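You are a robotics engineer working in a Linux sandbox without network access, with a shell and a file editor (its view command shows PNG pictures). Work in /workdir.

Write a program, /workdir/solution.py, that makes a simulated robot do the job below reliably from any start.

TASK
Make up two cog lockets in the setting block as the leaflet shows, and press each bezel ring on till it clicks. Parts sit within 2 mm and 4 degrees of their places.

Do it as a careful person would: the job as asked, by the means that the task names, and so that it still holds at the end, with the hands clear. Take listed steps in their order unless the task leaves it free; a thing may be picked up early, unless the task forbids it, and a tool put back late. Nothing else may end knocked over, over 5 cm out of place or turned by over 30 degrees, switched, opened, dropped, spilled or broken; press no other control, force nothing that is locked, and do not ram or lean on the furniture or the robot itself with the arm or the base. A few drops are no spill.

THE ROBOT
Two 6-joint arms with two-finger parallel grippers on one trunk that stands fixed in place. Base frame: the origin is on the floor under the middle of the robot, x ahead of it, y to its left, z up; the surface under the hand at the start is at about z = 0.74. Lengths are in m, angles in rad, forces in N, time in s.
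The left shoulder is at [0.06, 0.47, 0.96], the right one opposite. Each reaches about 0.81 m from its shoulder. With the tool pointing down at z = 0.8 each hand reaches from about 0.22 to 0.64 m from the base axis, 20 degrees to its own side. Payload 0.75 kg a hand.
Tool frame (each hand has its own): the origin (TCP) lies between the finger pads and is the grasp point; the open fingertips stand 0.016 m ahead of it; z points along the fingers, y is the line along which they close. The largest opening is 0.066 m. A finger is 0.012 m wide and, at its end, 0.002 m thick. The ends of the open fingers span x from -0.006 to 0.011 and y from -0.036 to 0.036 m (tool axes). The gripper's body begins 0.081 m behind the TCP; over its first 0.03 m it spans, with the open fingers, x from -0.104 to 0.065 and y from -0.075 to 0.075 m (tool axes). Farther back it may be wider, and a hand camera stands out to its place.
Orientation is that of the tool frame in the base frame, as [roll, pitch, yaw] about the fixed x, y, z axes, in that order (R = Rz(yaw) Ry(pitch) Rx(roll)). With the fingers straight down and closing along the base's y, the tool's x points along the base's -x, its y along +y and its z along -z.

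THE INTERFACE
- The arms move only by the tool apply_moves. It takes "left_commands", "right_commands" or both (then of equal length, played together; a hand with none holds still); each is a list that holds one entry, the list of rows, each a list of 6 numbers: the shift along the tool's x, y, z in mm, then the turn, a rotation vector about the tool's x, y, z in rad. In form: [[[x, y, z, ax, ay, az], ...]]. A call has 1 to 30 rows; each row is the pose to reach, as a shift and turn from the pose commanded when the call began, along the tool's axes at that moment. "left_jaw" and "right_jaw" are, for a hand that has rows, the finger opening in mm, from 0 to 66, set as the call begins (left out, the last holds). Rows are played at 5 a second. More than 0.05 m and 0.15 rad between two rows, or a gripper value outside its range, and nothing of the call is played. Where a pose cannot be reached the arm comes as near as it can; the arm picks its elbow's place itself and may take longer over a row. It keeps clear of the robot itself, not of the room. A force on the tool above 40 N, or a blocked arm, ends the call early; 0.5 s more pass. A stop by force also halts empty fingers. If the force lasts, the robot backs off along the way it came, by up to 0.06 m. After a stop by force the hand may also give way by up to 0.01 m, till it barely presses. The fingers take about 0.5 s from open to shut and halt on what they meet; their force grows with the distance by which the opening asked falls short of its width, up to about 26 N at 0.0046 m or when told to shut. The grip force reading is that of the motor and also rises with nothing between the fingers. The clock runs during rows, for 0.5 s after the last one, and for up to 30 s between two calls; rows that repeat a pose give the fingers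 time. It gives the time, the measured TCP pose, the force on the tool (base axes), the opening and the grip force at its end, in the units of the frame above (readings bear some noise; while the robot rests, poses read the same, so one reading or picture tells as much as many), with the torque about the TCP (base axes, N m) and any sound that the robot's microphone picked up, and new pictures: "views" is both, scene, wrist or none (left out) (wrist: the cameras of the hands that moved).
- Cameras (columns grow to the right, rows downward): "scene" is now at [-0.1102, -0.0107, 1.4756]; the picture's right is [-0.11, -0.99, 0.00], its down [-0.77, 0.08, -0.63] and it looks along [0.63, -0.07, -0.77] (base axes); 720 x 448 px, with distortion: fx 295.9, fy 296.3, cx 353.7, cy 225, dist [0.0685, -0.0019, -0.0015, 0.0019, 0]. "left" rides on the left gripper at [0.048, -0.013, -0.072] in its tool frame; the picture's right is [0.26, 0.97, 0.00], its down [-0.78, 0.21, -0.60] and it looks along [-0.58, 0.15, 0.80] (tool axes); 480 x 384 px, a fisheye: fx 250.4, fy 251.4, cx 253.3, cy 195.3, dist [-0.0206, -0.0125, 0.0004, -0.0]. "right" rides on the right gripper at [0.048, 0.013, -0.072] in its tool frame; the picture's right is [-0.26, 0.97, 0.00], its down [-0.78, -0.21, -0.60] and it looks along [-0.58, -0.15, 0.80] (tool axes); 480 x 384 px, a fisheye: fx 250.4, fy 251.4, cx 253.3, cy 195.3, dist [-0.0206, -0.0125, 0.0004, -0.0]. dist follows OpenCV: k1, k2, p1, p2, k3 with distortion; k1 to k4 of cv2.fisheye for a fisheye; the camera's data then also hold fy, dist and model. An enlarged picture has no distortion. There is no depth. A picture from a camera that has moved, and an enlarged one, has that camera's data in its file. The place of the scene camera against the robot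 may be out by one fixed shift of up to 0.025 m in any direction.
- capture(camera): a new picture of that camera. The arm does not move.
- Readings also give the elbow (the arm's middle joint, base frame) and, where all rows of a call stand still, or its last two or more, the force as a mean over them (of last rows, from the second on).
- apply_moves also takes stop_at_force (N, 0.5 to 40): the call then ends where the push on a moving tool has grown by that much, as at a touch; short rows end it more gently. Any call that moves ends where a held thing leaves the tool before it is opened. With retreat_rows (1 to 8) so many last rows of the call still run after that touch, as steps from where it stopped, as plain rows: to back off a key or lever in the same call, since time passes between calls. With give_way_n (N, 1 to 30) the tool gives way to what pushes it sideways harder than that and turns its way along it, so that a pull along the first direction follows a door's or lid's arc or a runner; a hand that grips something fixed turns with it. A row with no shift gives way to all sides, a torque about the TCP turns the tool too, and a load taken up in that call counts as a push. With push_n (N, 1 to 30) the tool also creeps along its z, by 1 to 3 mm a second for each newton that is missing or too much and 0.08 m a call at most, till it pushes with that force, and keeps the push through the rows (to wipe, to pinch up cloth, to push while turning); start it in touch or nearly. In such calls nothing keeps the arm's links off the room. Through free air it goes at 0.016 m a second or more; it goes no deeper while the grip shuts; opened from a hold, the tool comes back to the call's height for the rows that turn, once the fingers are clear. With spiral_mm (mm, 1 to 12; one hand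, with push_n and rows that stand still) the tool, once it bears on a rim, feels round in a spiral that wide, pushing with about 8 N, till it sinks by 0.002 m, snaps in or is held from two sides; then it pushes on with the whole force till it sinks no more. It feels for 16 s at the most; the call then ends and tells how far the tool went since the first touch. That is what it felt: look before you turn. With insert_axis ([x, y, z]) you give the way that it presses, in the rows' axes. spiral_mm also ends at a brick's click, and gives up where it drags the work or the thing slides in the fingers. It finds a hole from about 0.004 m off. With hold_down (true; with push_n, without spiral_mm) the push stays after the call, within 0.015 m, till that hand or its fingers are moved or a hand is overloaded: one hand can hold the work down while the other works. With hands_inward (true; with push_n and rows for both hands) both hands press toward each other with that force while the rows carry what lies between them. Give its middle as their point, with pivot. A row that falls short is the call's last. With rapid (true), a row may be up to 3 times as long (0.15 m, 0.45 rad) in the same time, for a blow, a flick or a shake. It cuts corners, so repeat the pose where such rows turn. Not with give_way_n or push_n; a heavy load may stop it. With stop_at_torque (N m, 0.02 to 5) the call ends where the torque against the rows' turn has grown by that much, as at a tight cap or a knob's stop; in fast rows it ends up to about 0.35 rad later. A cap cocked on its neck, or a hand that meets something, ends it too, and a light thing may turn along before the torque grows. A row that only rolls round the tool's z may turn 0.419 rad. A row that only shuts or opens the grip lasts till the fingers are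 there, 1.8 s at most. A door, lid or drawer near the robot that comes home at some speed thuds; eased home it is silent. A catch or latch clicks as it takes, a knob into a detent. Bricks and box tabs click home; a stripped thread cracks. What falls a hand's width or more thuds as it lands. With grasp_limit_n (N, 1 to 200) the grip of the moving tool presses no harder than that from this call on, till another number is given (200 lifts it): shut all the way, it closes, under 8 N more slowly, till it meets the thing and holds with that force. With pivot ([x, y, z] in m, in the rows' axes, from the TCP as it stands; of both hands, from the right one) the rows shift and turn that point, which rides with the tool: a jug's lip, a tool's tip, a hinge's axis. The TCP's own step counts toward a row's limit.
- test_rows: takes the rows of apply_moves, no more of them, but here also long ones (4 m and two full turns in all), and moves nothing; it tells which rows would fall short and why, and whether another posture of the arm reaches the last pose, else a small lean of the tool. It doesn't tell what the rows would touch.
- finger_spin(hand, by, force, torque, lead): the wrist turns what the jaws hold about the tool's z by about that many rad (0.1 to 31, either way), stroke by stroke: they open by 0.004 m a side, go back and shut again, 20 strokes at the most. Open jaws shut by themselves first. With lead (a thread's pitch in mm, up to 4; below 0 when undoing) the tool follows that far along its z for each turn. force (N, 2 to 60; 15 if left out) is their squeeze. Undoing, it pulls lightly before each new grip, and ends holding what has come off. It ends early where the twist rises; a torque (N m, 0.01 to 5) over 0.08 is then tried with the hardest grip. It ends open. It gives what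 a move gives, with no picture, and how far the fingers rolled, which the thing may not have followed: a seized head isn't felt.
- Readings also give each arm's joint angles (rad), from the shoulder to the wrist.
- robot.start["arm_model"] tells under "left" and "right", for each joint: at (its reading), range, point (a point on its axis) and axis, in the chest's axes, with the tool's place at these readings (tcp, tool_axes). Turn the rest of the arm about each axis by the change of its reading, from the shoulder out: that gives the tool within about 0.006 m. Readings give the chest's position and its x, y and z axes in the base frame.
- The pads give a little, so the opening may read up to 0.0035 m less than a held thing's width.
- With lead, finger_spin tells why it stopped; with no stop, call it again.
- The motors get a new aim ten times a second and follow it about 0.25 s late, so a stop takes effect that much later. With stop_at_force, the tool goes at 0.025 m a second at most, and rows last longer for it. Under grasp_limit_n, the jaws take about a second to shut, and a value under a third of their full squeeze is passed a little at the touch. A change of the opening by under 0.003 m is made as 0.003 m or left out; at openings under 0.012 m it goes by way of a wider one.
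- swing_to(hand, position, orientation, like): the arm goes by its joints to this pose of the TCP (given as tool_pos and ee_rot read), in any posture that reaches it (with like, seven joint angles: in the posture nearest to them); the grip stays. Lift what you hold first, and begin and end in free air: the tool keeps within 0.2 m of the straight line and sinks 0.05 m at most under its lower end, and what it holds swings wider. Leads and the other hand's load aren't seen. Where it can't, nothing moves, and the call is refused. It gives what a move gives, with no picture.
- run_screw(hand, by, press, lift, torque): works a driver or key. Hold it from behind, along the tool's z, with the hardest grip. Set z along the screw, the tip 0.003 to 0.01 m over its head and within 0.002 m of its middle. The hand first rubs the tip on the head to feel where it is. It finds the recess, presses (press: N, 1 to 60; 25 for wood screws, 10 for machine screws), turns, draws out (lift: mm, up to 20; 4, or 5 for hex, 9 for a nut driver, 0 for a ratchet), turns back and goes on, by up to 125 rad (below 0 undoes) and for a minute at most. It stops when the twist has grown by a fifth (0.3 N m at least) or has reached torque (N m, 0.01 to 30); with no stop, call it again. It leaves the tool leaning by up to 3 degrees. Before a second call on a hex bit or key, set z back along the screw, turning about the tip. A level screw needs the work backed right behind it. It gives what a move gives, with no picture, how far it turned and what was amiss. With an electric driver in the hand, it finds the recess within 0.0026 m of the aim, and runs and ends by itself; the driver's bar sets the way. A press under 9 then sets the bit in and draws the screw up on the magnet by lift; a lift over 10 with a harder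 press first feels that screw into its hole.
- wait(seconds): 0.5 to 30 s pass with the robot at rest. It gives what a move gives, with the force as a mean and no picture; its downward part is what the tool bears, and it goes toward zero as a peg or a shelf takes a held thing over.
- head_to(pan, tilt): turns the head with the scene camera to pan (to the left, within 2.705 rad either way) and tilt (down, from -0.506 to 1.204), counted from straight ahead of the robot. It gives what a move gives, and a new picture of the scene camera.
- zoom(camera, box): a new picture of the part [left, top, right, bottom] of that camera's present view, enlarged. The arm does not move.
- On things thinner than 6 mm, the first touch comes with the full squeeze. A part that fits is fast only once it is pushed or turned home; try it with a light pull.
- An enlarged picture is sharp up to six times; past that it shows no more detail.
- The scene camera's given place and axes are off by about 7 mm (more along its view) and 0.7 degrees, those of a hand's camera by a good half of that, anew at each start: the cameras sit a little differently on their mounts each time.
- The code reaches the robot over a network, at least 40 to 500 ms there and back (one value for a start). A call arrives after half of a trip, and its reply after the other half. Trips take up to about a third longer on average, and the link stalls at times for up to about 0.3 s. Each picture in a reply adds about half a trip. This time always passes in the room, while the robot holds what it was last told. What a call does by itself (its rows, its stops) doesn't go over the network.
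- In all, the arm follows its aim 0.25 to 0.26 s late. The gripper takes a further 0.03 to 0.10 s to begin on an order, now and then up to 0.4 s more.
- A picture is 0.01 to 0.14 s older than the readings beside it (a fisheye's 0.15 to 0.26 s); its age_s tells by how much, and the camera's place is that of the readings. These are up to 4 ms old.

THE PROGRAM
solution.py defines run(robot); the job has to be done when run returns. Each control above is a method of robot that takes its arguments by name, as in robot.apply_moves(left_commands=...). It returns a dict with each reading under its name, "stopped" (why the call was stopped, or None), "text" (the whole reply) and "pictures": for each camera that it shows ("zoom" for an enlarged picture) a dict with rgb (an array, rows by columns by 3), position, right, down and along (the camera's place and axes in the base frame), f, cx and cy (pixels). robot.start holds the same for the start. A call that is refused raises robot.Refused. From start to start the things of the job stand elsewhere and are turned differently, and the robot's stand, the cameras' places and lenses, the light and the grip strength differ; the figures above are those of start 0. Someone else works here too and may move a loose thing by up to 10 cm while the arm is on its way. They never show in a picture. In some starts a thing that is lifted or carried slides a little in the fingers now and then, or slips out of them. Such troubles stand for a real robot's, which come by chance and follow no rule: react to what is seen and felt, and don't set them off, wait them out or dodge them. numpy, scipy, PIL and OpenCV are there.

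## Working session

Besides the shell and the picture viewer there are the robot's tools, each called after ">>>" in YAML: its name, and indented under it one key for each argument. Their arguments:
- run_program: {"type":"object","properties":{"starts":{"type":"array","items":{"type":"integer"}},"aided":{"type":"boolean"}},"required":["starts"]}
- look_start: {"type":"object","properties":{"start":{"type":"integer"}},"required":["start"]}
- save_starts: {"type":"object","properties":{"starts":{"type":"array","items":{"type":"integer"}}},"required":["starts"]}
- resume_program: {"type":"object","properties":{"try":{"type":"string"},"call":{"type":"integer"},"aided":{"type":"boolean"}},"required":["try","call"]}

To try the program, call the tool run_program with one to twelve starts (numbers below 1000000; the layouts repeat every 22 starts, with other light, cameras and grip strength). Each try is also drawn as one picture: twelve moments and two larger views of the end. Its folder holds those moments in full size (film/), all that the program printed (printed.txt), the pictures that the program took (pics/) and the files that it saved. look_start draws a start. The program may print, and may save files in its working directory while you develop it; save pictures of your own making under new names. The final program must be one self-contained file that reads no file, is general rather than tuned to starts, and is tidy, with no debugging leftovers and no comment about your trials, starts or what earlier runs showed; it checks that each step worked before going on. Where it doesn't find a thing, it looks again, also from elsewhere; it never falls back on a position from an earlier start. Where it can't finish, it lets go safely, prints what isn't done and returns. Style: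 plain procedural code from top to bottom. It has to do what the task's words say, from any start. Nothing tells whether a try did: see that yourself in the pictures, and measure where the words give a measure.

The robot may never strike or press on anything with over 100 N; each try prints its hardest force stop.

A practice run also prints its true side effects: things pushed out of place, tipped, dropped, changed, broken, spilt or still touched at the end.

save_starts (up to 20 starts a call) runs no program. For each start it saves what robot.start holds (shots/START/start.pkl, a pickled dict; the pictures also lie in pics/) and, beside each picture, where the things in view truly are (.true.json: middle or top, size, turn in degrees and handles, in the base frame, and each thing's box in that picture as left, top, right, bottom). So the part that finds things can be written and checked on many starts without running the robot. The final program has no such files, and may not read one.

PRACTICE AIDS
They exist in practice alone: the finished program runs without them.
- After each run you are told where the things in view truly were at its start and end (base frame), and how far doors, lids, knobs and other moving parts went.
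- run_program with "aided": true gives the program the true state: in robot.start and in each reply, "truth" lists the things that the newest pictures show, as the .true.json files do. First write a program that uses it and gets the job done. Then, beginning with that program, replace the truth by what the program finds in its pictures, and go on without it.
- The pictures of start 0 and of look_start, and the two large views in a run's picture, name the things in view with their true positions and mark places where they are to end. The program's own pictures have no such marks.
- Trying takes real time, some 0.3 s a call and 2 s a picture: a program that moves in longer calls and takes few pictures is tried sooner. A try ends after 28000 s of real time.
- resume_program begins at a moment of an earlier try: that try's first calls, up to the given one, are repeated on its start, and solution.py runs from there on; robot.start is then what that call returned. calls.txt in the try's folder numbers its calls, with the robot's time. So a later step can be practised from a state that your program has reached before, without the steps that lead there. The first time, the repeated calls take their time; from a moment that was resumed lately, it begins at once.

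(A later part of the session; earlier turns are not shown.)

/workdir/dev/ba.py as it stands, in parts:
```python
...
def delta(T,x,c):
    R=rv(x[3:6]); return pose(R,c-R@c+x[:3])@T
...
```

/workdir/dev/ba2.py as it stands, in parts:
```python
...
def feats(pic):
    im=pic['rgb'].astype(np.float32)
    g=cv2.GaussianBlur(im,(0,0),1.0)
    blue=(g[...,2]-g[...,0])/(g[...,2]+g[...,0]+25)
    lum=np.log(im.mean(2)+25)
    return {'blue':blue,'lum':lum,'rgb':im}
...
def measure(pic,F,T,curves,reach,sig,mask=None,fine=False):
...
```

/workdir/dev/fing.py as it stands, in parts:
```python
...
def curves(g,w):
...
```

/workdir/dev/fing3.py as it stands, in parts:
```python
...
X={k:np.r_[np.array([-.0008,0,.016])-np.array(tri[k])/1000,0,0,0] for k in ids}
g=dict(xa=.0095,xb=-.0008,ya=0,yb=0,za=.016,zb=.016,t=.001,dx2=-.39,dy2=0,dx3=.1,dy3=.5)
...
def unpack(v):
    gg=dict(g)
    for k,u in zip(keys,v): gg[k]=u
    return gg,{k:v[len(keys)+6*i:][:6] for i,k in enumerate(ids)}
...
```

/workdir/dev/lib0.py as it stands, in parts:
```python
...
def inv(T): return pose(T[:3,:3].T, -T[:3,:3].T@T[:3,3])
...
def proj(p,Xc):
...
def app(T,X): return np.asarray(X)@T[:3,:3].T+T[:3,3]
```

View /tmp/m.png

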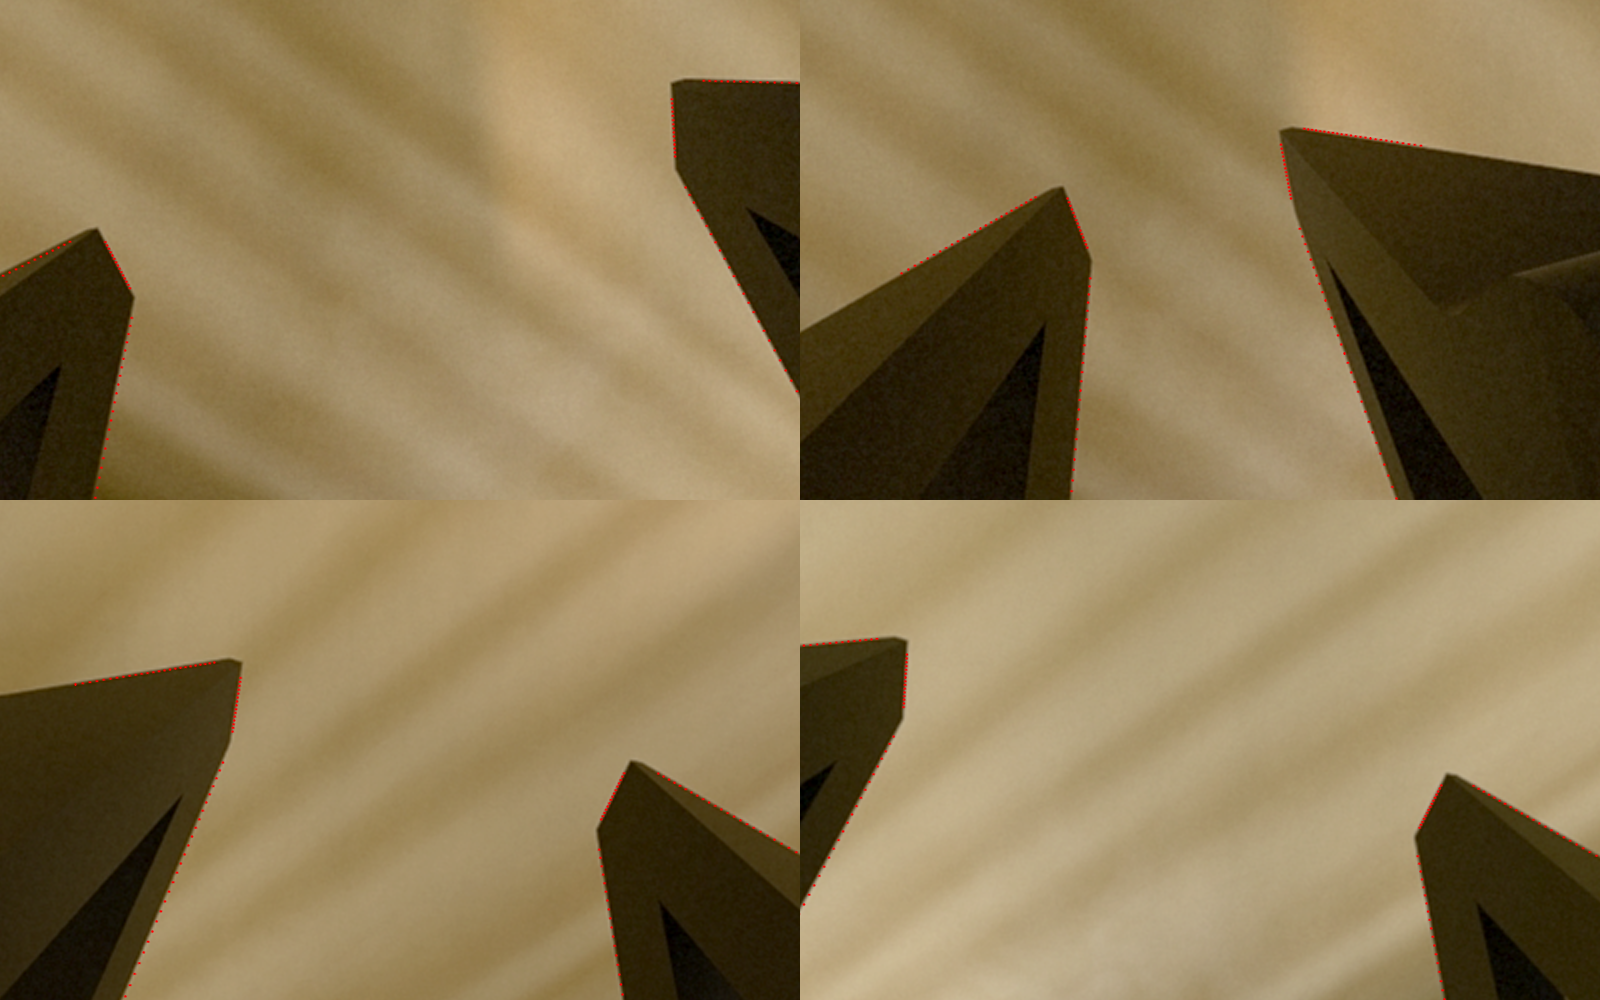

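```bash
cd /workdir/dev; cat >> fing3.py <<'EOF'
data=[d for d in data if d[2]>0.04]; FE=[feats(d[3]) for d in data]
g['zb']=.016; g['xa']=.0095; g['yb']=0; keys=['ya','t','dx2','dy2','dx3','dy3','xa','yb']
for it,(reach,sc) in enumerate([(6,1),(4,.5),(3,.3),(3,.3)]):
    obs=[measure(d[3],F,delta(d[4],X[d[0]],d[4][:3,3]),curves(g,d[2]),reach,.8,None,True) for d,F in zip(data,FE)]
    def f(v,parts=False):
        gg,XX=unpack(v); out=[]
        for d,M in zip(data,obs):
            C=curves(gg,d[2]); Ti=inv(delta(d[4],XX[d[0]],d[4][:3,3]))
            for m in M: out.append(((proj(d[3],app(Ti,C[m[0]][1][0][m[1]]))-m[2])*m[3]).sum(1))
        if parts: return out
        for k in ids: out.append(XX[k][3:]/.005*.3)
        return np.concatenate(out)
    v=np.r_[[g[k] for k in keys],np.concatenate([X[k] for k in ids])]
    s=least_squares(f,v,x_scale='jac',max_nfev=15,loss='soft_l1',f_scale=sc); g,X=unpack(s.x)
    print(np.median(np.abs(s.fun)),np.percentile(np.abs(s.fun),95),{k:round(float(v),5) for k,v in g.items()})
for k in ids: print(k,X[k][:3]*1000,np.degrees(X[k][3:]))
P=f(s.x,True)
for i in range(0,len(P),6): print(data[i//6][0],data[i//6][2],[f'{p[:4].mean():.1f}/{p[-4:].mean():.1f}' for p in P[i:i+6]])
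EOF
time python3 fing3.py | tail -28
```

```text
0.28901705236226394 1.0066492933743953 {'xa': 0.00871, 'xb': -0.0008, 'ya': 5e-05, 'yb': 1e-05, 'za': 0.016, 'zb': 0.016, 't': 0.00316, 'dx2': -0.36181, 'dy2': 0.09906, 'dx3': 0.21001, 'dy3': 0.40587}
0.27185667361216503 1.0195753360880033 {'xa': 0.0087, 'xb': -0.0008, 'ya': 4e-05, 'yb': 1e-05, 'za': 0.016, 'zb': 0.016, 't': 0.00319, 'dx2': -0.36046, 'dy2': 0.09947, 'dx3': 0.2124, 'dy3': 0.40721}
0.25092211724273156 1.0509125920567057 {'xa': 0.00869, 'xb': -0.0008, 'ya': 4e-05, 'yb': 2e-05, 'za': 0.016, 'zb': 0.016, 't': 0.00324, 'dx2': -0.35987, 'dy2': 0.09953, 'dx3': 0.21478, 'dy3': 0.40383}
0.24904643857245476 1.050174268246254 {'xa': 0.00869, 'xb': -0.0008, 'ya': 4e-05, 'yb': 2e-05, 'za': 0.016, 'zb': 0.016, 't': 0.00324, 'dx2': -0.35987, 'dy2': 0.09953, 'dx3': 0.2148, 'dy3': 0.40361}
0right [-3.515 -1.792  0.39 ] [-0.438 -0.963 -0.477]
0left [ 0.379 -1.521  2.74 ] [0.572 0.217 0.092]
1right [ 1.1   -1.311 -2.37 ] [ 0.366 -0.045 -0.575]
1left [-1.554 -0.372  4.03 ] [0.454 0.183 0.209]
2right [ 3.53  -0.059 -8.185] [ 0.105 -0.056 -0.135]
2left [-1.955 -0.099  4.975] [-0.147  0.283  0.082]
4right [ 6.478  2.548 -8.681] [-0.402  0.061 -0.562]
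4left [ 2.923  2.079 -2.952] [-0.25   0.642 -0.366]
0right 0.0661 ['0.1/0.1', '0.1/0.3', '1.0/0.8', '-0.4/-0.4', '-0.1/-1.2', '0.4/0.2']
0right 0.0451 ['-0.3/-0.2', '-0.1/0.1', '-0.0/-0.2', '0.4/0.4', '1.0/0.2', '-0.9/-1.0']
0left 0.0661 ['0.1/0.0', '0.4/0.8', '-0.3/-0.2', '-0.2/-0.0', '0.0/0.0', '-0.4/-0.2']
0left 0.0451 ['-0.2/-0.3', '-0.2/-0.3', '0.2/0.3', '0.1/0.2', '-0.0/-0.2', '0.4/0.2']
1right 0.066 ['0.1/0.2', '0.1/-0.1', '0.2/0.3', '-0.0/-0.1', '-0.0/0.6', '0.1/0.1']
1right 0.045 ['-0.1/-0.0', '0.0/0.0', '-0.2/-0.2', '0.2/0.2', '0.2/-0.1', '-0.1/-0.1']
1left 0.066 ['-0.4/-0.3', '-0.2/-0.9', '-0.0/0.0', '0.2/0.2', '0.0/0.9', '0.1/0.3']
1left 0.045 ['0.8/0.8', '0.7/0.0', '-0.2/-0.2', '-0.4/-0.3', '-0.4/0.0', '0.1/-0.1']
2right 0.066 ['-0.1/-0.0', '0.0/-0.0', '-0.8/-0.5', '0.0/-0.0', '0.3/0.3', '-0.6/-0.4']
2right 0.045 ['0.0/0.2', '-0.0/-0.2', '0.5/0.4', '0.0/-0.1', '-0.4/-0.5', '0.7/0.8']
2left 0.066 ['-0.3/-0.4', '0.3/1.4', '-1.1/-0.5', '-0.9/-0.5', '0.0/0.0', '-2.1/-1.2']
2left 0.045 ['0.2/0.1', '-0.6/-0.1', '0.8/1.3', '0.2/0.5', '0.1/-0.1', '0.3/0.6']
4right 0.066 ['0.6/0.6', '-0.1/0.1', '2.0/1.6', '-0.3/-0.2', '-0.2/-0.8', '0.5/0.4']
4right 0.0451 ['-0.2/-0.3', '-0.2/0.2', '-0.7/-0.8', '0.2/0.4', '1.1/0.5', '-1.7/-1.5']
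4left 0.066 ['0.4/0.3', '-0.1/0.1', '0.4/0.5', '0.1/0.2', '-0.2/-0.4', '0.2/0.3']
4left 0.0451 ['-0.0/-0.1', '-0.0/-0.1', '-0.5/-0.4', '-0.1/0.2', '0.2/0.0', '-1.0/-1.0']
real	0m10.114s
user	0m13.435s
sys	0m0.141s
```

```bash
cd /workdir/dev; cat > /tmp/e.py <<'EOF'
import sys; sys.path.insert(0,'/workdir/dev')
from fing import *
g={'xa': 0.0087, 'xb': -0.0008, 'ya': 0, 'yb': 0, 'za': 0.016, 'zb': 0.016, 't': 0.00324, 'dx2': -0.36, 'dy2': 0.1, 'dx3': 0.2148, 'dy3': 0.4036}
d=data[0]; M0=delta(d[4],np.r_[np.array([-3.515,-1.792,0.39])/1000,np.radians([-0.438,-0.963,-0.477])],d[4][:3,3])
L=pickle.load(open('/workdir/runs/003_start0/log.pkl','rb'))
for t,r,c in L:
    for k,p in r.get('pictures',{}).items():
        if k in('zoom','right') and r.get('right_grip_width',.066)>0.06:
            C=curves(g,.0661); M=measure(p,feats(p),M0,C,4,.8,None,True)
            print(t,k,p['f'],p['cx'],p['cy'],[round(float(np.median(((proj(p,app(inv(M0),m[4]))-m[2])*m[3]).sum(1))),2) for m in M])
EOF
python3 /tmp/e.py | tail -18
```

```text
4left [ 48.048 -13.621 -72.347] [ 0.255  0.967 -0.001 -0.776  0.204 -0.597 -0.577  0.154  0.802]
start right 250.4 253.3 195.3 [0.65, 0.36, 1.28, -0.42, -1.11, 0.68]
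 right 250.4 253.3 195.3 [0.36, 0.14, 0.98, -0.56, -1.05, 0.66]
 right 250.4 253.3 195.3 [1.37, 0.13, 0.87, -0.63, -0.99, 0.67]
 right 250.4 253.3 195.3 [0.41, 0.23, 0.91, -0.59, -1.08, 0.62]
 right 250.4 253.3 195.3 [0.4, 0.2, 1.02, -0.4, -1.02, 0.79]
case zoom 410.5 247.8 252.7 [0.04, 0.1, 1.09, -0.27, -0.7, 0.33]
 right 250.4 253.3 195.3 [0.24, 0.13, 0.97, -0.39, -0.85, 0.83]
disc zoom 410.5 247.8 252.7 [0.03, 0.05, 1.1, -0.24, -0.56, 0.39]
 right 250.4 253.3 195.3 [0.45, 0.06, 0.89, -0.36, -0.69, 0.71]
bezel zoom 410.5 247.8 252.7 [0.01, -0.01, 1.12, -0.27, -0.52, 0.35]
 right 250.4 253.3 195.3 [0.25, 0.19, 1.02, -0.3, -0.51, 0.86]
lens zoom 410.5 247.8 252.7 [0.01, 0.04, 1.08, -0.31, -0.44, 0.42]
 right 250.4 253.3 195.3 [0.4, 0.17, 0.99, -0.31, -0.59, 0.86]
cog zoom 410.5 247.8 252.7 [0.07, 0.11, 1.02, -0.29, -0.48, 0.58]
 right 250.4 253.3 195.3 [0.32, 0.27, 0.93, -0.03, -1.08, 0.65]
pocket zoom 410.5 247.8 252.7 [0.13, 0.28, 1.22, -0.11, -0.74, 0.27]
 right 250.4 253.3 195.3 [0.76, 0.43, 1.08, -0.33, -1.01, 0.57]
```

```bash
cd /workdir/dev; cat > fing4.py <<'EOF'
from fing import *
ids=[d[0] for d in data[::3]]
X0={'0right':[-3.515,-1.792,0.39],'0left':[0.379,-1.521,2.74],'1right':[1.1,-1.311,-2.37],'1left':[-1.554,-0.372,4.03],'2right':[3.53,-0.059,-8.185],'2left':[-1.955,-0.099,4.975],'4right':[6.478,2.548,-8.681],'4left':[2.923,2.079,-2.952]}
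data=[d for d in data if d[2]>0.04]; FE=[feats(d[3]) for d in data]
for mode in ('rot','f'):
  X={k:np.r_[np.array(X0[k])/1000,0,0,0,0] for k in ids}
  g={'xa': 0.0087, 'xb': -0.0008, 'ya': 0, 'yb': 0, 'za': 0.016, 'zb': 0.016, 't': 0.00324, 'dx2': -0.36, 'dy2': 0.1, 'dx3': 0.2148, 'dy3': 0.4036}
  keys=['ya','t','dx2','dy2','dx3','dy3','xa','yb']
  def unpack(v):
    gg=dict(g)
    for k,u in zip(keys,v): gg[k]=u
    return gg,{k:v[len(keys)+7*i:][:7] for i,k in enumerate(ids)}
  def pf(p,x): return dict(p,f=p['f']*(1+x[6]))
  for it,(reach,sc) in enumerate([(12,2),(6,1),(3,.3),(3,.3)]):
    obs=[measure(pf(d[3],X[d[0]]),F,delta(d[4],X[d[0]],d[4][:3,3]),curves(g,d[2]),reach,.8,None,True) for d,F in zip(data,FE)]
    def f(v,parts=False):
        gg,XX=unpack(v); out=[]
        for d,M in zip(data,obs):
            C=curves(gg,d[2]); Ti=inv(delta(d[4],XX[d[0]],d[4][:3,3]))
            for m in M: out.append(((proj(pf(d[3],XX[d[0]]),app(Ti,C[m[0]][1][0][m[1]]))-m[2])*m[3]).sum(1))
        if parts: return out
        for k in ids: out.append(np.r_[XX[k][3:6]/(.05 if mode=='rot' else .005)*.3,XX[k][6]*(1e4 if mode=='rot' else 3)])
        return np.concatenate(out)
    v=np.r_[[g[k] for k in keys],np.concatenate([X[k] for k in ids])]
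    s=least_squares(f,v,x_scale='jac',max_nfev=15,loss='soft_l1',f_scale=sc); g,X=unpack(s.x)
  print(mode,np.median(np.abs(s.fun)),np.percentile(np.abs(s.fun),95),{k:round(float(v),5) for k,v in g.items()})
  for k in ids: print(k,X[k][:3]*1000,np.degrees(X[k][3:6]),X[k][6])
EOF
time python3 fing4.py | tail -18
```

```text
rot 0.24159948318525798 1.0325087431428053 {'xa': 0.00865, 'xb': -0.0008, 'ya': 9e-05, 'yb': 0.0, 'za': 0.016, 'zb': 0.016, 't': 0.00306, 'dx2': -0.39684, 'dy2': 0.10202, 'dx3': 0.18313, 'dy3': 0.40376}
0right [-6.105 -1.787 -0.836] [-0.449  0.684 -0.46 ] 3.788008545667562e-07
0left [-2.24  -1.562  1.412] [0.56  1.94  0.066] -5.3368154708606516e-08
1right [-1.667 -1.278 -3.735] [ 0.366  1.665 -0.565] -2.9396223662671947e-08
1left [-4.089 -0.418  2.738] [0.437 1.878 0.186] 8.799320376950663e-07
2right [ 0.708 -0.042 -9.563] [ 0.101  1.577 -0.12 ] -1.3636377589716334e-07
2left [-4.424 -0.184  3.725] [-0.174  1.945  0.036] 9.147454399813971e-08
4right [  3.614   2.568 -10.183] [-0.406  1.73  -0.55 ] 2.1655864842186698e-07
4left [ 0.143  2.035 -4.378] [-0.271  2.358 -0.378] -6.444339940523383e-07
f 0.21385247418576153 1.0189442354758156 {'xa': 0.00879, 'xb': -0.0008, 'ya': 5e-05, 'yb': -6e-05, 'za': 0.016, 'zb': 0.016, 't': 0.00283, 'dx2': -0.35477, 'dy2': 0.10186, 'dx3': 0.2164, 'dy3': 0.41154}
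0right [-1.16  -0.773 -6.178] [-0.495  0.165 -0.259] 0.07579366986904766
0left [ 1.319 -1.906  1.394] [ 0.526  0.208 -0.016] 0.01906127486038167
1right [ 2.201 -0.909 -4.173] [ 0.369  0.033 -0.478] 0.023041564166659315
1left [ 1.523 -1.714 -4.339] [ 0.49   1.473 -0.037] 0.09780212583016848
2right [ 4.446  0.241 -8.98 ] [ 0.138 -0.22  -0.057] 0.01240879609221392
2left [-0.595 -0.619  2.161] [-0.117  0.577 -0.046] 0.03575312037053583
4right [  8.976   3.54  -15.128] [-0.473  0.894 -0.377] 0.06523751401048922
4left [2.489 2.494 0.864] [-0.35  -0.454 -0.313] -0.034291184003014646
real	0m12.704s
user	0m17.971s
sys	0m0.088s
```

```bash
cd /workdir; ls -la . dev runs shots | head -100; cat dev/lib0.py
```

```text
.:
total 36
drwxr-xr-x  7 agent agent 4096 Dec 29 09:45 .
drwxr-xr-x 22 root  root  4096 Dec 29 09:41 ..
drwxr-xr-x  2 agent agent 4096 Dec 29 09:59 dev
drwxr-xr-x  2 agent agent 4096 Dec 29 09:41 pics
drwxr-xr-x 10 agent agent 4096 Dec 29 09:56 runs
drwxr-xr-x 14 agent agent 4096 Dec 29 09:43 shots
-rw-r--r--  1 agent agent 4976 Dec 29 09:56 solution.py
drwxr-xr-x  3 agent agent 4096 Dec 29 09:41 start0

dev:
total 72
drwxr-xr-x 2 agent agent 4096 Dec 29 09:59 .
drwxr-xr-x 7 agent agent 4096 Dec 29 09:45 ..
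-rw-r--r-- 1 agent agent 1813 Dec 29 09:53 ba.py
-rw-r--r-- 1 agent agent 4094 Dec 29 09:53 ba2.py
-rw-r--r-- 1 agent agent 3880 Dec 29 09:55 ba3.py
-rw-r--r-- 1 agent agent 1278 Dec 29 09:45 e1.py
-rw-r--r-- 1 agent agent 1648 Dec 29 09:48 e2.py
-rw-r--r-- 1 agent agent 1397 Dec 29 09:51 e3.py
-rw-r--r-- 1 agent agent  555 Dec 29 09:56 e4.py
-rw-r--r-- 1 agent agent 3682 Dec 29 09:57 fing.py
-rw-r--r-- 1 agent agent 2237 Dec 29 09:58 fing2.py
-rw-r--r-- 1 agent agent 2880 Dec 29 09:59 fing3.py
-rw-r--r-- 1 agent agent 1817 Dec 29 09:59 fing4.py
-rw-r--r-- 1 agent agent 4421 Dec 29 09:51 lib0.py
-rw-r--r-- 1 agent agent  713 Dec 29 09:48 mont.py
-rw-r--r-- 1 agent agent 3032 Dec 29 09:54 prof.py
-rw-r--r-- 1 agent agent  975 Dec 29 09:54 prof2.py

runs:
total 40
drwxr-xr-x 10 agent agent 4096 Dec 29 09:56 .
drwxr-xr-x  7 agent agent 4096 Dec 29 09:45 ..
drwxr-xr-x  4 agent agent 4096 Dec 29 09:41 001_start0
drwxr-xr-x  4 agent agent 4096 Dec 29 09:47 003_start0
drwxr-xr-x  4 agent agent 4096 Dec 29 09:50 004_start0
drwxr-xr-x  4 agent agent 4096 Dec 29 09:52 005_start3
drwxr-xr-x  4 agent agent 4096 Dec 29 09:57 006_start0
drwxr-xr-x  4 agent agent 4096 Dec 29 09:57 006_start1
drwxr-xr-x  4 agent agent 4096 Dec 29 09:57 006_start2
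drwxr-xr-x  4 agent agent 4096 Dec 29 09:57 006_start4

shots:
total 56
drwxr-xr-x 14 agent agent 4096 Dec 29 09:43 .
drwxr-xr-x  7 agent agent 4096 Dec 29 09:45 ..
drwxr-xr-x  3 agent agent 4096 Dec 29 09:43 0
drwxr-xr-x  3 agent agent 4096 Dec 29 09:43 1
drwxr-xr-x  3 agent agent 4096 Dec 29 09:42 10
drwxr-xr-x  3 agent agent 4096 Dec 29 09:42 11
drwxr-xr-x  3 agent agent 4096 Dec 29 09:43 2
drwxr-xr-x  3 agent agent 4096 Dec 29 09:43 3
drwxr-xr-x  3 agent agent 4096 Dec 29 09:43 4
drwxr-xr-x  3 agent agent 4096 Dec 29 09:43 5
drwxr-xr-x  3 agent agent 4096 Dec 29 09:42 6
drwxr-xr-x  3 agent agent 4096 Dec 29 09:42 7
drwxr-xr-x  3 agent agent 4096 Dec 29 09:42 8
drwxr-xr-x  3 agent agent 4096 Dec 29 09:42 9
import numpy as np, pickle, cv2, time
from scipy.spatial.transform import Rotation as Rot
S = {'cmd': {}, 'log': []}
ACT = [0,1,3,4,5,6]
def rv(v): return cv2.Rodrigues(np.asarray(v,float))[0]
def vr(R): return Rot.from_matrix(R).as_rotvec()
def pose(R,p):
    T=np.eye(4); T[:3,:3]=R; T[:3,3]=p; return T
def inv(T): return pose(T[:3,:3].T, -T[:3,:3].T@T[:3,3])
def read_pose(r,h): return pose(Rot.from_euler('xyz',r[h+'_ee_rot']).as_matrix(), r[h+'_tool_pos'])
def fk(h,q,jac=False):
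    m=S['model'][h]; T=S['chest'].copy(); ax=[];pt=[]
    for k,i in enumerate(ACT):
        a=np.array(m['axis'][i]); a/=np.linalg.norm(a); p=np.array(m['point'][i])
        ax.append(T[:3,:3]@a); pt.append(T[:3,:3]@p+T[:3,3])
        R=rv(a*(q[k]-m['at'][i])); T=T@pose(R,p-R@p)
    u,_,vt=np.linalg.svd(np.array(m['tool_axes']).T)
    T=T@pose(u@vt,m['tcp'])
    if jac: return T,np.array([np.r_[np.cross(a,T[:3,3]-p),a] for a,p in zip(ax,pt)]).T
    return T
def ik(h,T,q0):
    q=np.array(q0,float)
    for _ in range(100):
        F,J=fk(h,q,True)
        e=np.r_[T[:3,3]-F[:3,3],vr(T[:3,:3]@F[:3,:3].T)]
        if np.abs(e).max()<1e-7: return q
        d=np.linalg.solve(J.T@J+1e-7*np.eye(6),J.T@e)
        q+=d*min(1,0.3/np.abs(d).max())
    return None
def setup(robot):
    s=robot.start; S['robot']=robot; S['model']=s['arm_model']; S['chest']=pose(np.array(s['chest axes']).T,s['chest position']); S['last']=s
    for h in ('left','right'):
        S['cmd'][h]=ik(h,read_pose(s,h),np.array(s[h+'_joint angles'])[ACT])
    S['log'].append(('start',s,dict(S['cmd'])))
def qread(h,r=None):
    r=r or S['last']
    return ik(h,read_pose(r,h),np.array(r[h+'_joint angles'])[ACT])
def tool_R(az,lean):
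    d=np.array([np.cos(az),np.sin(az),0]); up=np.array([0,0,1.])
    z=d*np.sin(lean)-up*np.cos(lean); x=d*np.cos(lean)+up*np.sin(lean)
    return np.column_stack([x,np.cross(z,x),z])
def play(h,qs,jaw=None,tag='',**kw):
    r=None
    for i in range(0,len(qs),15):
        B=inv(fk(h,S['cmd'][h])); rows=[]
        for q in qs[i:i+15]:
            D=B@fk(h,q); rows.append([float(x) for x in np.r_[D[:3,3]*1000,vr(D[:3,:3])]])
        a={h+'_commands':[rows]}
        if jaw is not None: a[h+'_jaw']=jaw
        r=S['robot'].apply_moves(**a,**kw); S['cmd'][h]=np.array(qs[i:i+15][-1]); S['last']=r
        S['log'].append((tag,r,dict(S['cmd'])))
        if r['stopped']: print('STOP',r['stopped']); break
    return r
def go_q(h,q,jaw=None,step=0.035,tag='',hold=0,**kw):
    q0=S['cmd'][h]; A=fk(h,q0); B=fk(h,q)
    n=int(max(1,np.ceil(np.linalg.norm(A[:3,3]-B[:3,3])/step),np.ceil(np.abs(q-q0).sum()/0.13)))
    return play(h,[q0+(q-q0)*(i+1)/n for i in range(n)]+[q]*hold,jaw,tag,**kw)
def seed(h,p,q7):
    sy=0.47 if h=='left' else -0.47
    az=np.arctan2(p[1]-sy,p[0]-0.06)
    return np.array([-az if h=='left' else az,0.9,1.2,0,0.9,q7])
def go(h,R,p,jaw=None,q7=None,**kw):
    q=ik(h,pose(R,p),S['cmd'][h] if q7 is None else seed(h,p,q7))
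    if q is None: print('no ik',p); return None
    return go_q(h,q,jaw,**kw)
def snap(tag,cam,box=None):
    r=S['robot'].capture(camera=cam) if box is None else S['robot'].zoom(camera=cam,box=box)
    S['log'].append((tag,r,dict(S['cmd'])))
    return r
def dump():
    pickle.dump(S['log'],open('log.pkl','wb'))
def report(h,tag=''):
    r=S['last']; q=qread(h); C=fk(h,S['cmd'][h]); T=read_pose(r,h)
    print(tag,'t',r['time_s'],'q',np.round(q,3),'cmd-q mrad',np.round((S['cmd'][h]-q)*1000,1),'dp',np.round((T[:3,3]-C[:3,3])*1000,1),'F',r[h+'_contact_force'],'w',r[h+'_grip_width'],'fkerr',np.round((q-np.array(r[h+'_joint angles'])[ACT])*1000,1))
def azim(h,p):
    return np.arctan2(p[1]-(0.47 if h=='left' else -0.47),p[0]-0.06)
def cam_pose(p): return pose(np.column_stack([p['right'],p['down'],p['along']]),p['position'])
def proj(p,Xc):
    Xc=np.atleast_2d(Xc)
    if p.get('model')=='fisheye':
        r=np.hypot(Xc[:,0],Xc[:,1])+1e-12; t=np.arctan2(r,Xc[:,2]); k=p['dist']
        d=t*(1+k[0]*t**2+k[1]*t**4+k[2]*t**6+k[3]*t**8)/r
        return np.column_stack([p['f']*Xc[:,0]*d+p['cx'],p['fy']*Xc[:,1]*d+p['cy']])
    x=Xc[:,0]/Xc[:,2]; y=Xc[:,1]/Xc[:,2]
    if p.get('model')=='radial':
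        k=p['dist']; r2=x*x+y*y; s=1+k[0]*r2+k[1]*r2**2+k[4]*r2**3
        x,y=x*s+2*k[2]*x*y+k[3]*(r2+2*x*x),y*s+k[2]*(r2+2*y*y)+2*k[3]*x*y
    return np.column_stack([p['f']*x+p['cx'],p.get('fy',p['f'])*y+p['cy']])
def app(T,X): return np.asarray(X)@T[:3,:3].T+T[:3,3]
```

```bash
cd /workdir; cat dev/ba.py; cat dev/ba2.py; cat dev/ba3.py; cat dev/e4.py; cat dev/mont.py
```

```text
import sys; sys.path.insert(0,'/workdir/dev')
from lib0 import *
from mont import mont
from scipy.ndimage import map_coordinates, gaussian_filter
from scipy.optimize import least_squares
np.set_printoptions(suppress=True,precision=3,linewidth=200)
def delta(T,x,c):
    R=rv(x[3:6]); return pose(R,c-R@c+x[:3])@T
def circ(c,r,z,n=90):
    a=np.arange(n)*2*np.pi/n
    return np.column_stack([c[0]+r*np.cos(a),c[1]+r*np.sin(a),np.full(n,z)]),np.column_stack([-np.sin(a),np.cos(a),0*a])
def line(a,b,n=60):
    a=np.array(a);b=np.array(b); t=np.linspace(0.02,0.98,n)[:,None]
    return a+(b-a)*t,np.tile((b-a)/np.linalg.norm(b-a),(n,1))
def draw(pic,T,curves,s=2):
    im=cv2.resize((255*(pic['rgb']/255.)**0.7).astype(np.uint8),None,fx=s,fy=s,interpolation=cv2.INTER_CUBIC)
    for X in curves:
        Xc=app(inv(T),X); uv=proj(pic,Xc)
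        for (u,v),z in zip(uv,Xc[:,2]):
            if z>0.01 and abs(u)<2000 and abs(v)<2000: cv2.circle(im,(int(((u+.5)*s-.5)*16),int(((v+.5)*s-.5)*16)),10,(255,0,0),-1,cv2.LINE_AA,4)
    return im
if __name__=='__main__':
    ims=[]
    for run in ('003_start0','005_start3'):
        L=pickle.load(open(f'/workdir/runs/{run}/log.pkl','rb'))
        B=np.array([0.482,-0.1])
        C=[]
        for s in(1,-1):
            C+=[circ(B+[0,s*.044],.03,.774)[0],circ(B+[-.015,s*.225],.02,.762)[0],circ(B+[-.015,s*.145],.0255,.767)[0],circ(B+[.08,s*.228],.0255,.766)[0],circ(B+[.08,s*.145],.02,.763)[0],circ(B+[.097,s*.065],.0195,.763)[0]]
        cs=[(.407,-.38,.749),(.627,-.38,.749),(.627,.18,.749),(.407,.18,.749)]
        C+=[line(cs[i],cs[(i+1)%4])[0] for i in range(4)]
        pics=[r['pictures']['right'] for t,r,c in L if 'right' in r.get('pictures',{})]
        for p in pics[3:9:1] if run[2]=='3' else pics[4:10]: ims.append(draw(p,cam_pose(p),C,1))
    mont(ims,3)
from ba import *
from scipy.ndimage import gaussian_filter1d
def feats(pic):
    im=pic['rgb'].astype(np.float32)
    g=cv2.GaussianBlur(im,(0,0),1.0)
    blue=(g[...,2]-g[...,0])/(g[...,2]+g[...,0]+25)
    lum=np.log(im.mean(2)+25)
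    return {'blue':blue,'lum':lum,'rgb':im}
def search(F,uv,n,reach,sig):
    t=np.arange(-reach,reach+0.01,0.5)
    P=uv[:,None,:]+t[None,:,None]*n[:,None,:]
    pr=cv2.remap(F,P[...,0].astype(np.float32),P[...,1].astype(np.float32),cv2.INTER_LINEAR,borderMode=cv2.BORDER_REPLICATE)
    g=gaussian_filter1d(pr,sig*2,axis=1,order=1,mode='nearest')*2
    if g.ndim==3: g=np.linalg.norm(g,axis=2)/100
    sc=g*(1-0.4*(t/reach)**2)
    i=np.clip(sc.argmax(1),1,len(t)-2); k=np.arange(len(i))
    a,b,c=g[k,i-1],g[k,i],g[k,i+1]
    off=t[i]+0.5*np.clip(0.5*(a-c)/np.minimum(a-2*b+c,-1e-9),-1,1)
    return off,b
def fmask(pic):
    m=np.zeros((384,480),np.uint8)
    cv2.fillPoly(m,[np.array([(170,145),(190,175),(165,384),(0,384),(0,235)]),np.array([(322,105),(480,125),(480,384),(400,384),(322,140)])],1)
    yy,xx=np.mgrid[:384,:480]; m[np.hypot(xx-253,yy-195)>250]=1
    return m
def measure(pic,F,T,curves,reach,sig,mask=None,fine=False):
    out=[]
    for name,(X,tan),ch,sg in curves:
        Ti=inv(T); Xc=app(Ti,X); uv=proj(pic,Xc); d=proj(pic,app(Ti,X+tan*1e-4))-uv
        d/=np.linalg.norm(d,axis=1)[:,None]; n=np.column_stack([-d[:,1],d[:,0]])*sg
        H,W=pic['rgb'].shape[:2]
        ok=(Xc[:,2]>0.02)&(uv[:,0]>3)&(uv[:,0]<W-4)&(uv[:,1]>3)&(uv[:,1]<H-4)
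        if mask is not None: ok&=mask[np.clip(uv[:,1],0,H-1).astype(int),np.clip(uv[:,0],0,W-1).astype(int)]==0
        if not ok.any(): continue
        off,s=search(F['rgb' if fine else ch],uv[ok],n[ok],reach,sig)
        g=s>0.012
        idx=np.where(ok)[0][g]
        out.append((name,idx,uv[idx]+n[idx]*off[g,None],n[idx],X[idx]))
    return out
def fit(pic,T,curves,sched,mask=None):
    F=feats(pic); T0=T.copy()
    c=T[:3,3]+T[:3,2]*0.11
    x=np.zeros(6)
    for reach,sig,sc in sched:
        M=measure(pic,F,delta(T0,x,c),curves,reach,sig,mask)
        X=np.vstack([m[4] for m in M]); U=np.vstack([m[2] for m in M]); N=np.vstack([m[3] for m in M])
        f=lambda x: np.r_[((proj(pic,app(inv(delta(T0,x,c)),X))-U)*N).sum(1),x[:3]/0.01*sc,x[3:]/0.05*sc]
        x=least_squares(f,x,loss='cauchy',f_scale=sc,x_scale=[.001]*3+[.01]*3).x
    r=f(x)[:-6]
    return delta(T0,x,c),x,np.mean(np.abs(r)<1)
B=np.array([0.482,-0.1])
def model(g):
    C=[]
    for s in(1,-1):
        C+=[('ringo',circ(B+[0,s*g['py']],g['ro'],g['rz']),'lum',-1),('ringi',circ(B+[0,s*g['py']],g['ri'],g['rz']),'lum',1),
            ('disc',circ(B+[-.015,s*.225],g['dr'],g['dz']),'blue',1),('case',circ(B+[-.015,s*.145],g['cr'],g['cz']),'blue',1),
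            ('bez',circ(B+[.08,s*.228],g['br'],g['bz']),'blue',1),('bezi',circ(B+[.08,s*.228],g['bir'],g['biz']),'blue',1),('lens',circ(B+[.08,s*.145],g['lr'],g['lz']),'blue',1),('lped',circ(B+[.08,s*.145],g['pr'],g['pz']),'blue',1)]
    cs=[(g['x0'],-.1-g['hy'],g['z']),(g['x1'],-.1-g['hy'],g['z']),(g['x1'],-.1+g['hy'],g['z']),(g['x0'],-.1+g['hy'],g['z'])]
    C+=[('board%d'%i,line(cs[i],cs[(i+1)%4],80 if i%2==0 else 200),'blue',-1) for i in range(4)]
    return C
G=dict(py=.044,ro=.030,ri=.026,rz=.774,dr=.02,dz=.762,cr=.0255,cz=.767,br=.0255,bz=.765,bir=.0185,biz=.766,lr=.02,lz=.763,pr=.0115,pz=.761,x0=.407,x1=.627,hy=.28,z=.749)
if __name__=='__main__':
    ims=[]; out=[]
    for run in ('003_start0','005_start3'):
        L=pickle.load(open(f'/workdir/runs/{run}/log.pkl','rb'))
        C=model(G)
        pics=[(i,r['pictures']['right']) for i,(t,r,c) in enumerate(L) if 'right' in r.get('pictures',{})]
        for i,p in (pics[1:10] if run[2]=='3' else pics[1:]):
            T,x,q=fit(p,cam_pose(p),C,[(30,3,10),(30,3,6),(20,2,4),(12,2,2),(6,1,1),(4,1,.6)],fmask(p))
            print(run,i,x[:3]*1000,np.degrees(x[3:]),q)
            z=L[i+1][1].get('pictures',{}).get('zoom')
            out.append((run,i,p,T,z))
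            ims.append(draw(p,T,[c[1][0] for c in C],1))
    pickle.dump(out,open('/tmp/fits.pkl','wb'))
    mont(ims[2:20],4)
from ba2 import *
def rim(c,r,zt,zb,cam,inner=False,n=90):
    X,t=circ(c,r,zt,n); out=np.column_stack([t[:,1],-t[:,0]])
    facing=((cam[:2]-X[:,:2])*out).sum(1)>0
    if inner: facing=~facing
    return X,t,facing
def model2(g,cam):
    C=[]
    def add(name,c,r,zt,zb,ch,sg,inner=False):
        X,t,f=rim(c,r,zt,zb,cam,inner)
        if zb is not None: X[f,2]=zb
        else: X=X[~f]; t=t[~f]
        C.append((name,(X,t),ch,sg))
    for s in(1,-1):
        add('ringo',B+[g['px'],s*g['py']],g['ro'],g['rz'],g['rb'],'lum',-1)
        add('ringi',B+[g['px'],s*g['py']],g['ri'],g['rz'],g['rb'],'lum',1,True)
        add('disc',B+[-.015,s*.225],g['dr'],g['dz'],g['dz']-.0008,'blue',1)
        add('case',B+[g['cx'],s*.145],g['cr'],g['cz'],g['cz'],'blue',1)
        add('bez',B+[.08,s*.228],g['br'],g['bz'],None,'blue',1)
        add('bezi',B+[.08,s*.228],g['bir'],g['biz'],g['biz'],'blue',1)
        add('lens',B+[.08,s*.145],g['lr'],g['lz'],.761,'blue',1)
        add('lped',B+[.08,s*.145],g['pr'],g['pz'],g['pz'],'blue',1)
    cs=[(g['x0'],-.1-g['hy'],g['z']),(g['x1'],-.1-g['hy'],g['z']),(g['x1'],-.1+g['hy'],g['z']),(g['x0'],-.1+g['hy'],g['z'])]
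    C+=[('board%d'%i,line(cs[i],cs[(i+1)%4],80 if i%2==0 else 200),'blue',-1) for i in range(4)]
    return C
G=dict(px=0,py=.044,ro=.030,ri=.026,rz=.774,rb=.7705,dr=.02,dz=.762,cx=-.015,cr=.0255,cz=.7665,br=.0255,bz=.7654,bir=.0182,biz=.7665,lr=.02,lz=.764,pr=.0115,pz=.761,x0=.407,x1=.627,hy=.28,z=.749)
if __name__=='__main__':
    F=[f for f in pickle.load(open('/tmp/fits.pkl','rb')) if not(f[0][2]=='5' and f[1] in(4,8,24))]
    keys=[k for k in G if k not in('z',)]
    Ts=[f[3] for f in F]; FE=[feats(f[2]) for f in F]; FZ=[feats(f[4]) if f[4] else None for f in F]
    for it,(reach,sc) in enumerate([(4,1),(3,.5),(2,.3),(2,.3)]):
        obs=[]
        for k,(run,i,p,_,z) in enumerate(F):
            T=Ts[k]; C=model2(G,T[:3,3]); C=[(j,)+c[1:] for j,c in enumerate(C)]
            obs.append((k,p,measure(p,FE[k],T,C,reach,0.8,fmask(p),True),1.0))
            if z: obs.append((k,z,measure(z,FZ[k],T,C,reach*1.5,0.8,None,True),1.0))
        def res(k,T,g):
            C=model2(g,Ts[k][:3,3]); out=[]
            for kk,p,M,w in obs:
                if kk!=k: continue
                X=np.vstack([C[m[0]][1][0][m[1]] for m in M]); U=np.vstack([m[2] for m in M]); N=np.vstack([m[3] for m in M])
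                out.append(((proj(p,app(inv(T),X))-U)*N).sum(1)*w)
            return np.concatenate(out)
        xs=[np.zeros(6) for _ in F]
        for gn in range(4):
            n=len(keys)+6*len(F); A=np.zeros((n,n)); b=np.zeros(n); allr=[]
            for k in range(len(F)):
                c=Ts[k][:3,3]+Ts[k][:3,2]*.1; T=delta(Ts[k],xs[k],c); r=res(k,T,G); J=[]
                for key in keys:
                    g=dict(G); g[key]+=1e-7; rr=res(k,T,g); J.append((rr-r)/1e-7 if len(rr)==len(r) else 0*r)
                for j in range(6):
                    x=xs[k].copy(); x[j]+=1e-7; J.append((res(k,delta(Ts[k],x,c),G)-r)/1e-7)
                J=np.array(J).T; J[np.abs(J)>1e5]=0; w=1/(1+(r/sc)**2); idx=np.r_[np.arange(len(keys)),len(keys)+6*k+np.arange(6)]
                A[np.ix_(idx,idx)]+=J.T@(J*w[:,None]); b[idx]+=J.T@(w*r); allr.append(np.median(np.abs(r)))
            A[np.arange(len(keys)),np.arange(len(keys))]+=1e5
            d=-np.linalg.solve(A,b)
            G2=dict(G)
            for j,key in enumerate(keys): G2[key]+=d[j]
            for k in range(len(F)): xs[k]+=d[len(keys)+6*k:][:6]
            try:
                for k in range(len(F)): assert len(res(k,Ts[k],G2))
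                G=G2
            except Exception: break
        Ts=[delta(Ts[k],xs[k],Ts[k][:3,3]+Ts[k][:3,2]*.1) for k in range(len(F))]
        print({k:round(float(v)*1000,2) for k,v in G.items()}, np.round(allr,2))
    pickle.dump((G,[(f[0],f[1],f[2],T,f[4]) for f,T in zip(F,Ts)]),open('/tmp/ba.pkl','wb'))
def run(robot):
    np.set_printoptions(suppress=True,precision=4,linewidth=200)
    setup(robot)
    try:
        for h,p in (('right',(0.33,-0.30,0.86)),('left',(0.36,0.22,0.86))):
            go(h,tool_R(azim(h,p)+(0.25 if h=='right' else -0.25),0.15),np.array(p)+[0,0,.08],q7=2.8)
            go(h,tool_R(azim(h,p)+(0.25 if h=='right' else -0.25),0.15),p)
            for w in (66,45,25):
                go_q(h,S['cmd'][h],jaw=w,hold=3,views='wrist',tag='f'); report(h,'jaw')
                snap('fz',h,[130,80,370,270])
    finally:
        dump()
import sys, numpy as np
from PIL import Image
def mont(ims,cols,out='/tmp/m.png',scale=1.0,gamma=1.0):
    ims=[np.asarray(Image.open(i).convert('RGB')) if isinstance(i,str) else i for i in ims]
    H=max(i.shape[0] for i in ims); W=max(i.shape[1] for i in ims)
    rows=(len(ims)+cols-1)//cols
    M=np.zeros((rows*H,cols*W,3),np.uint8)
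    for k,i in enumerate(ims): M[k//cols*H:k//cols*H+i.shape[0],k%cols*W:k%cols*W+i.shape[1]]=i
    if gamma!=1: M=(255*(M/255.)**gamma).astype(np.uint8)
    im=Image.fromarray(M)
    if scale!=1: im=im.resize((int(im.width*scale),int(im.height*scale)),Image.LANCZOS)
    im.save(out)
if __name__=='__main__':
    mont(sys.argv[3:],int(sys.argv[1]),gamma=float(sys.argv[2]))
```

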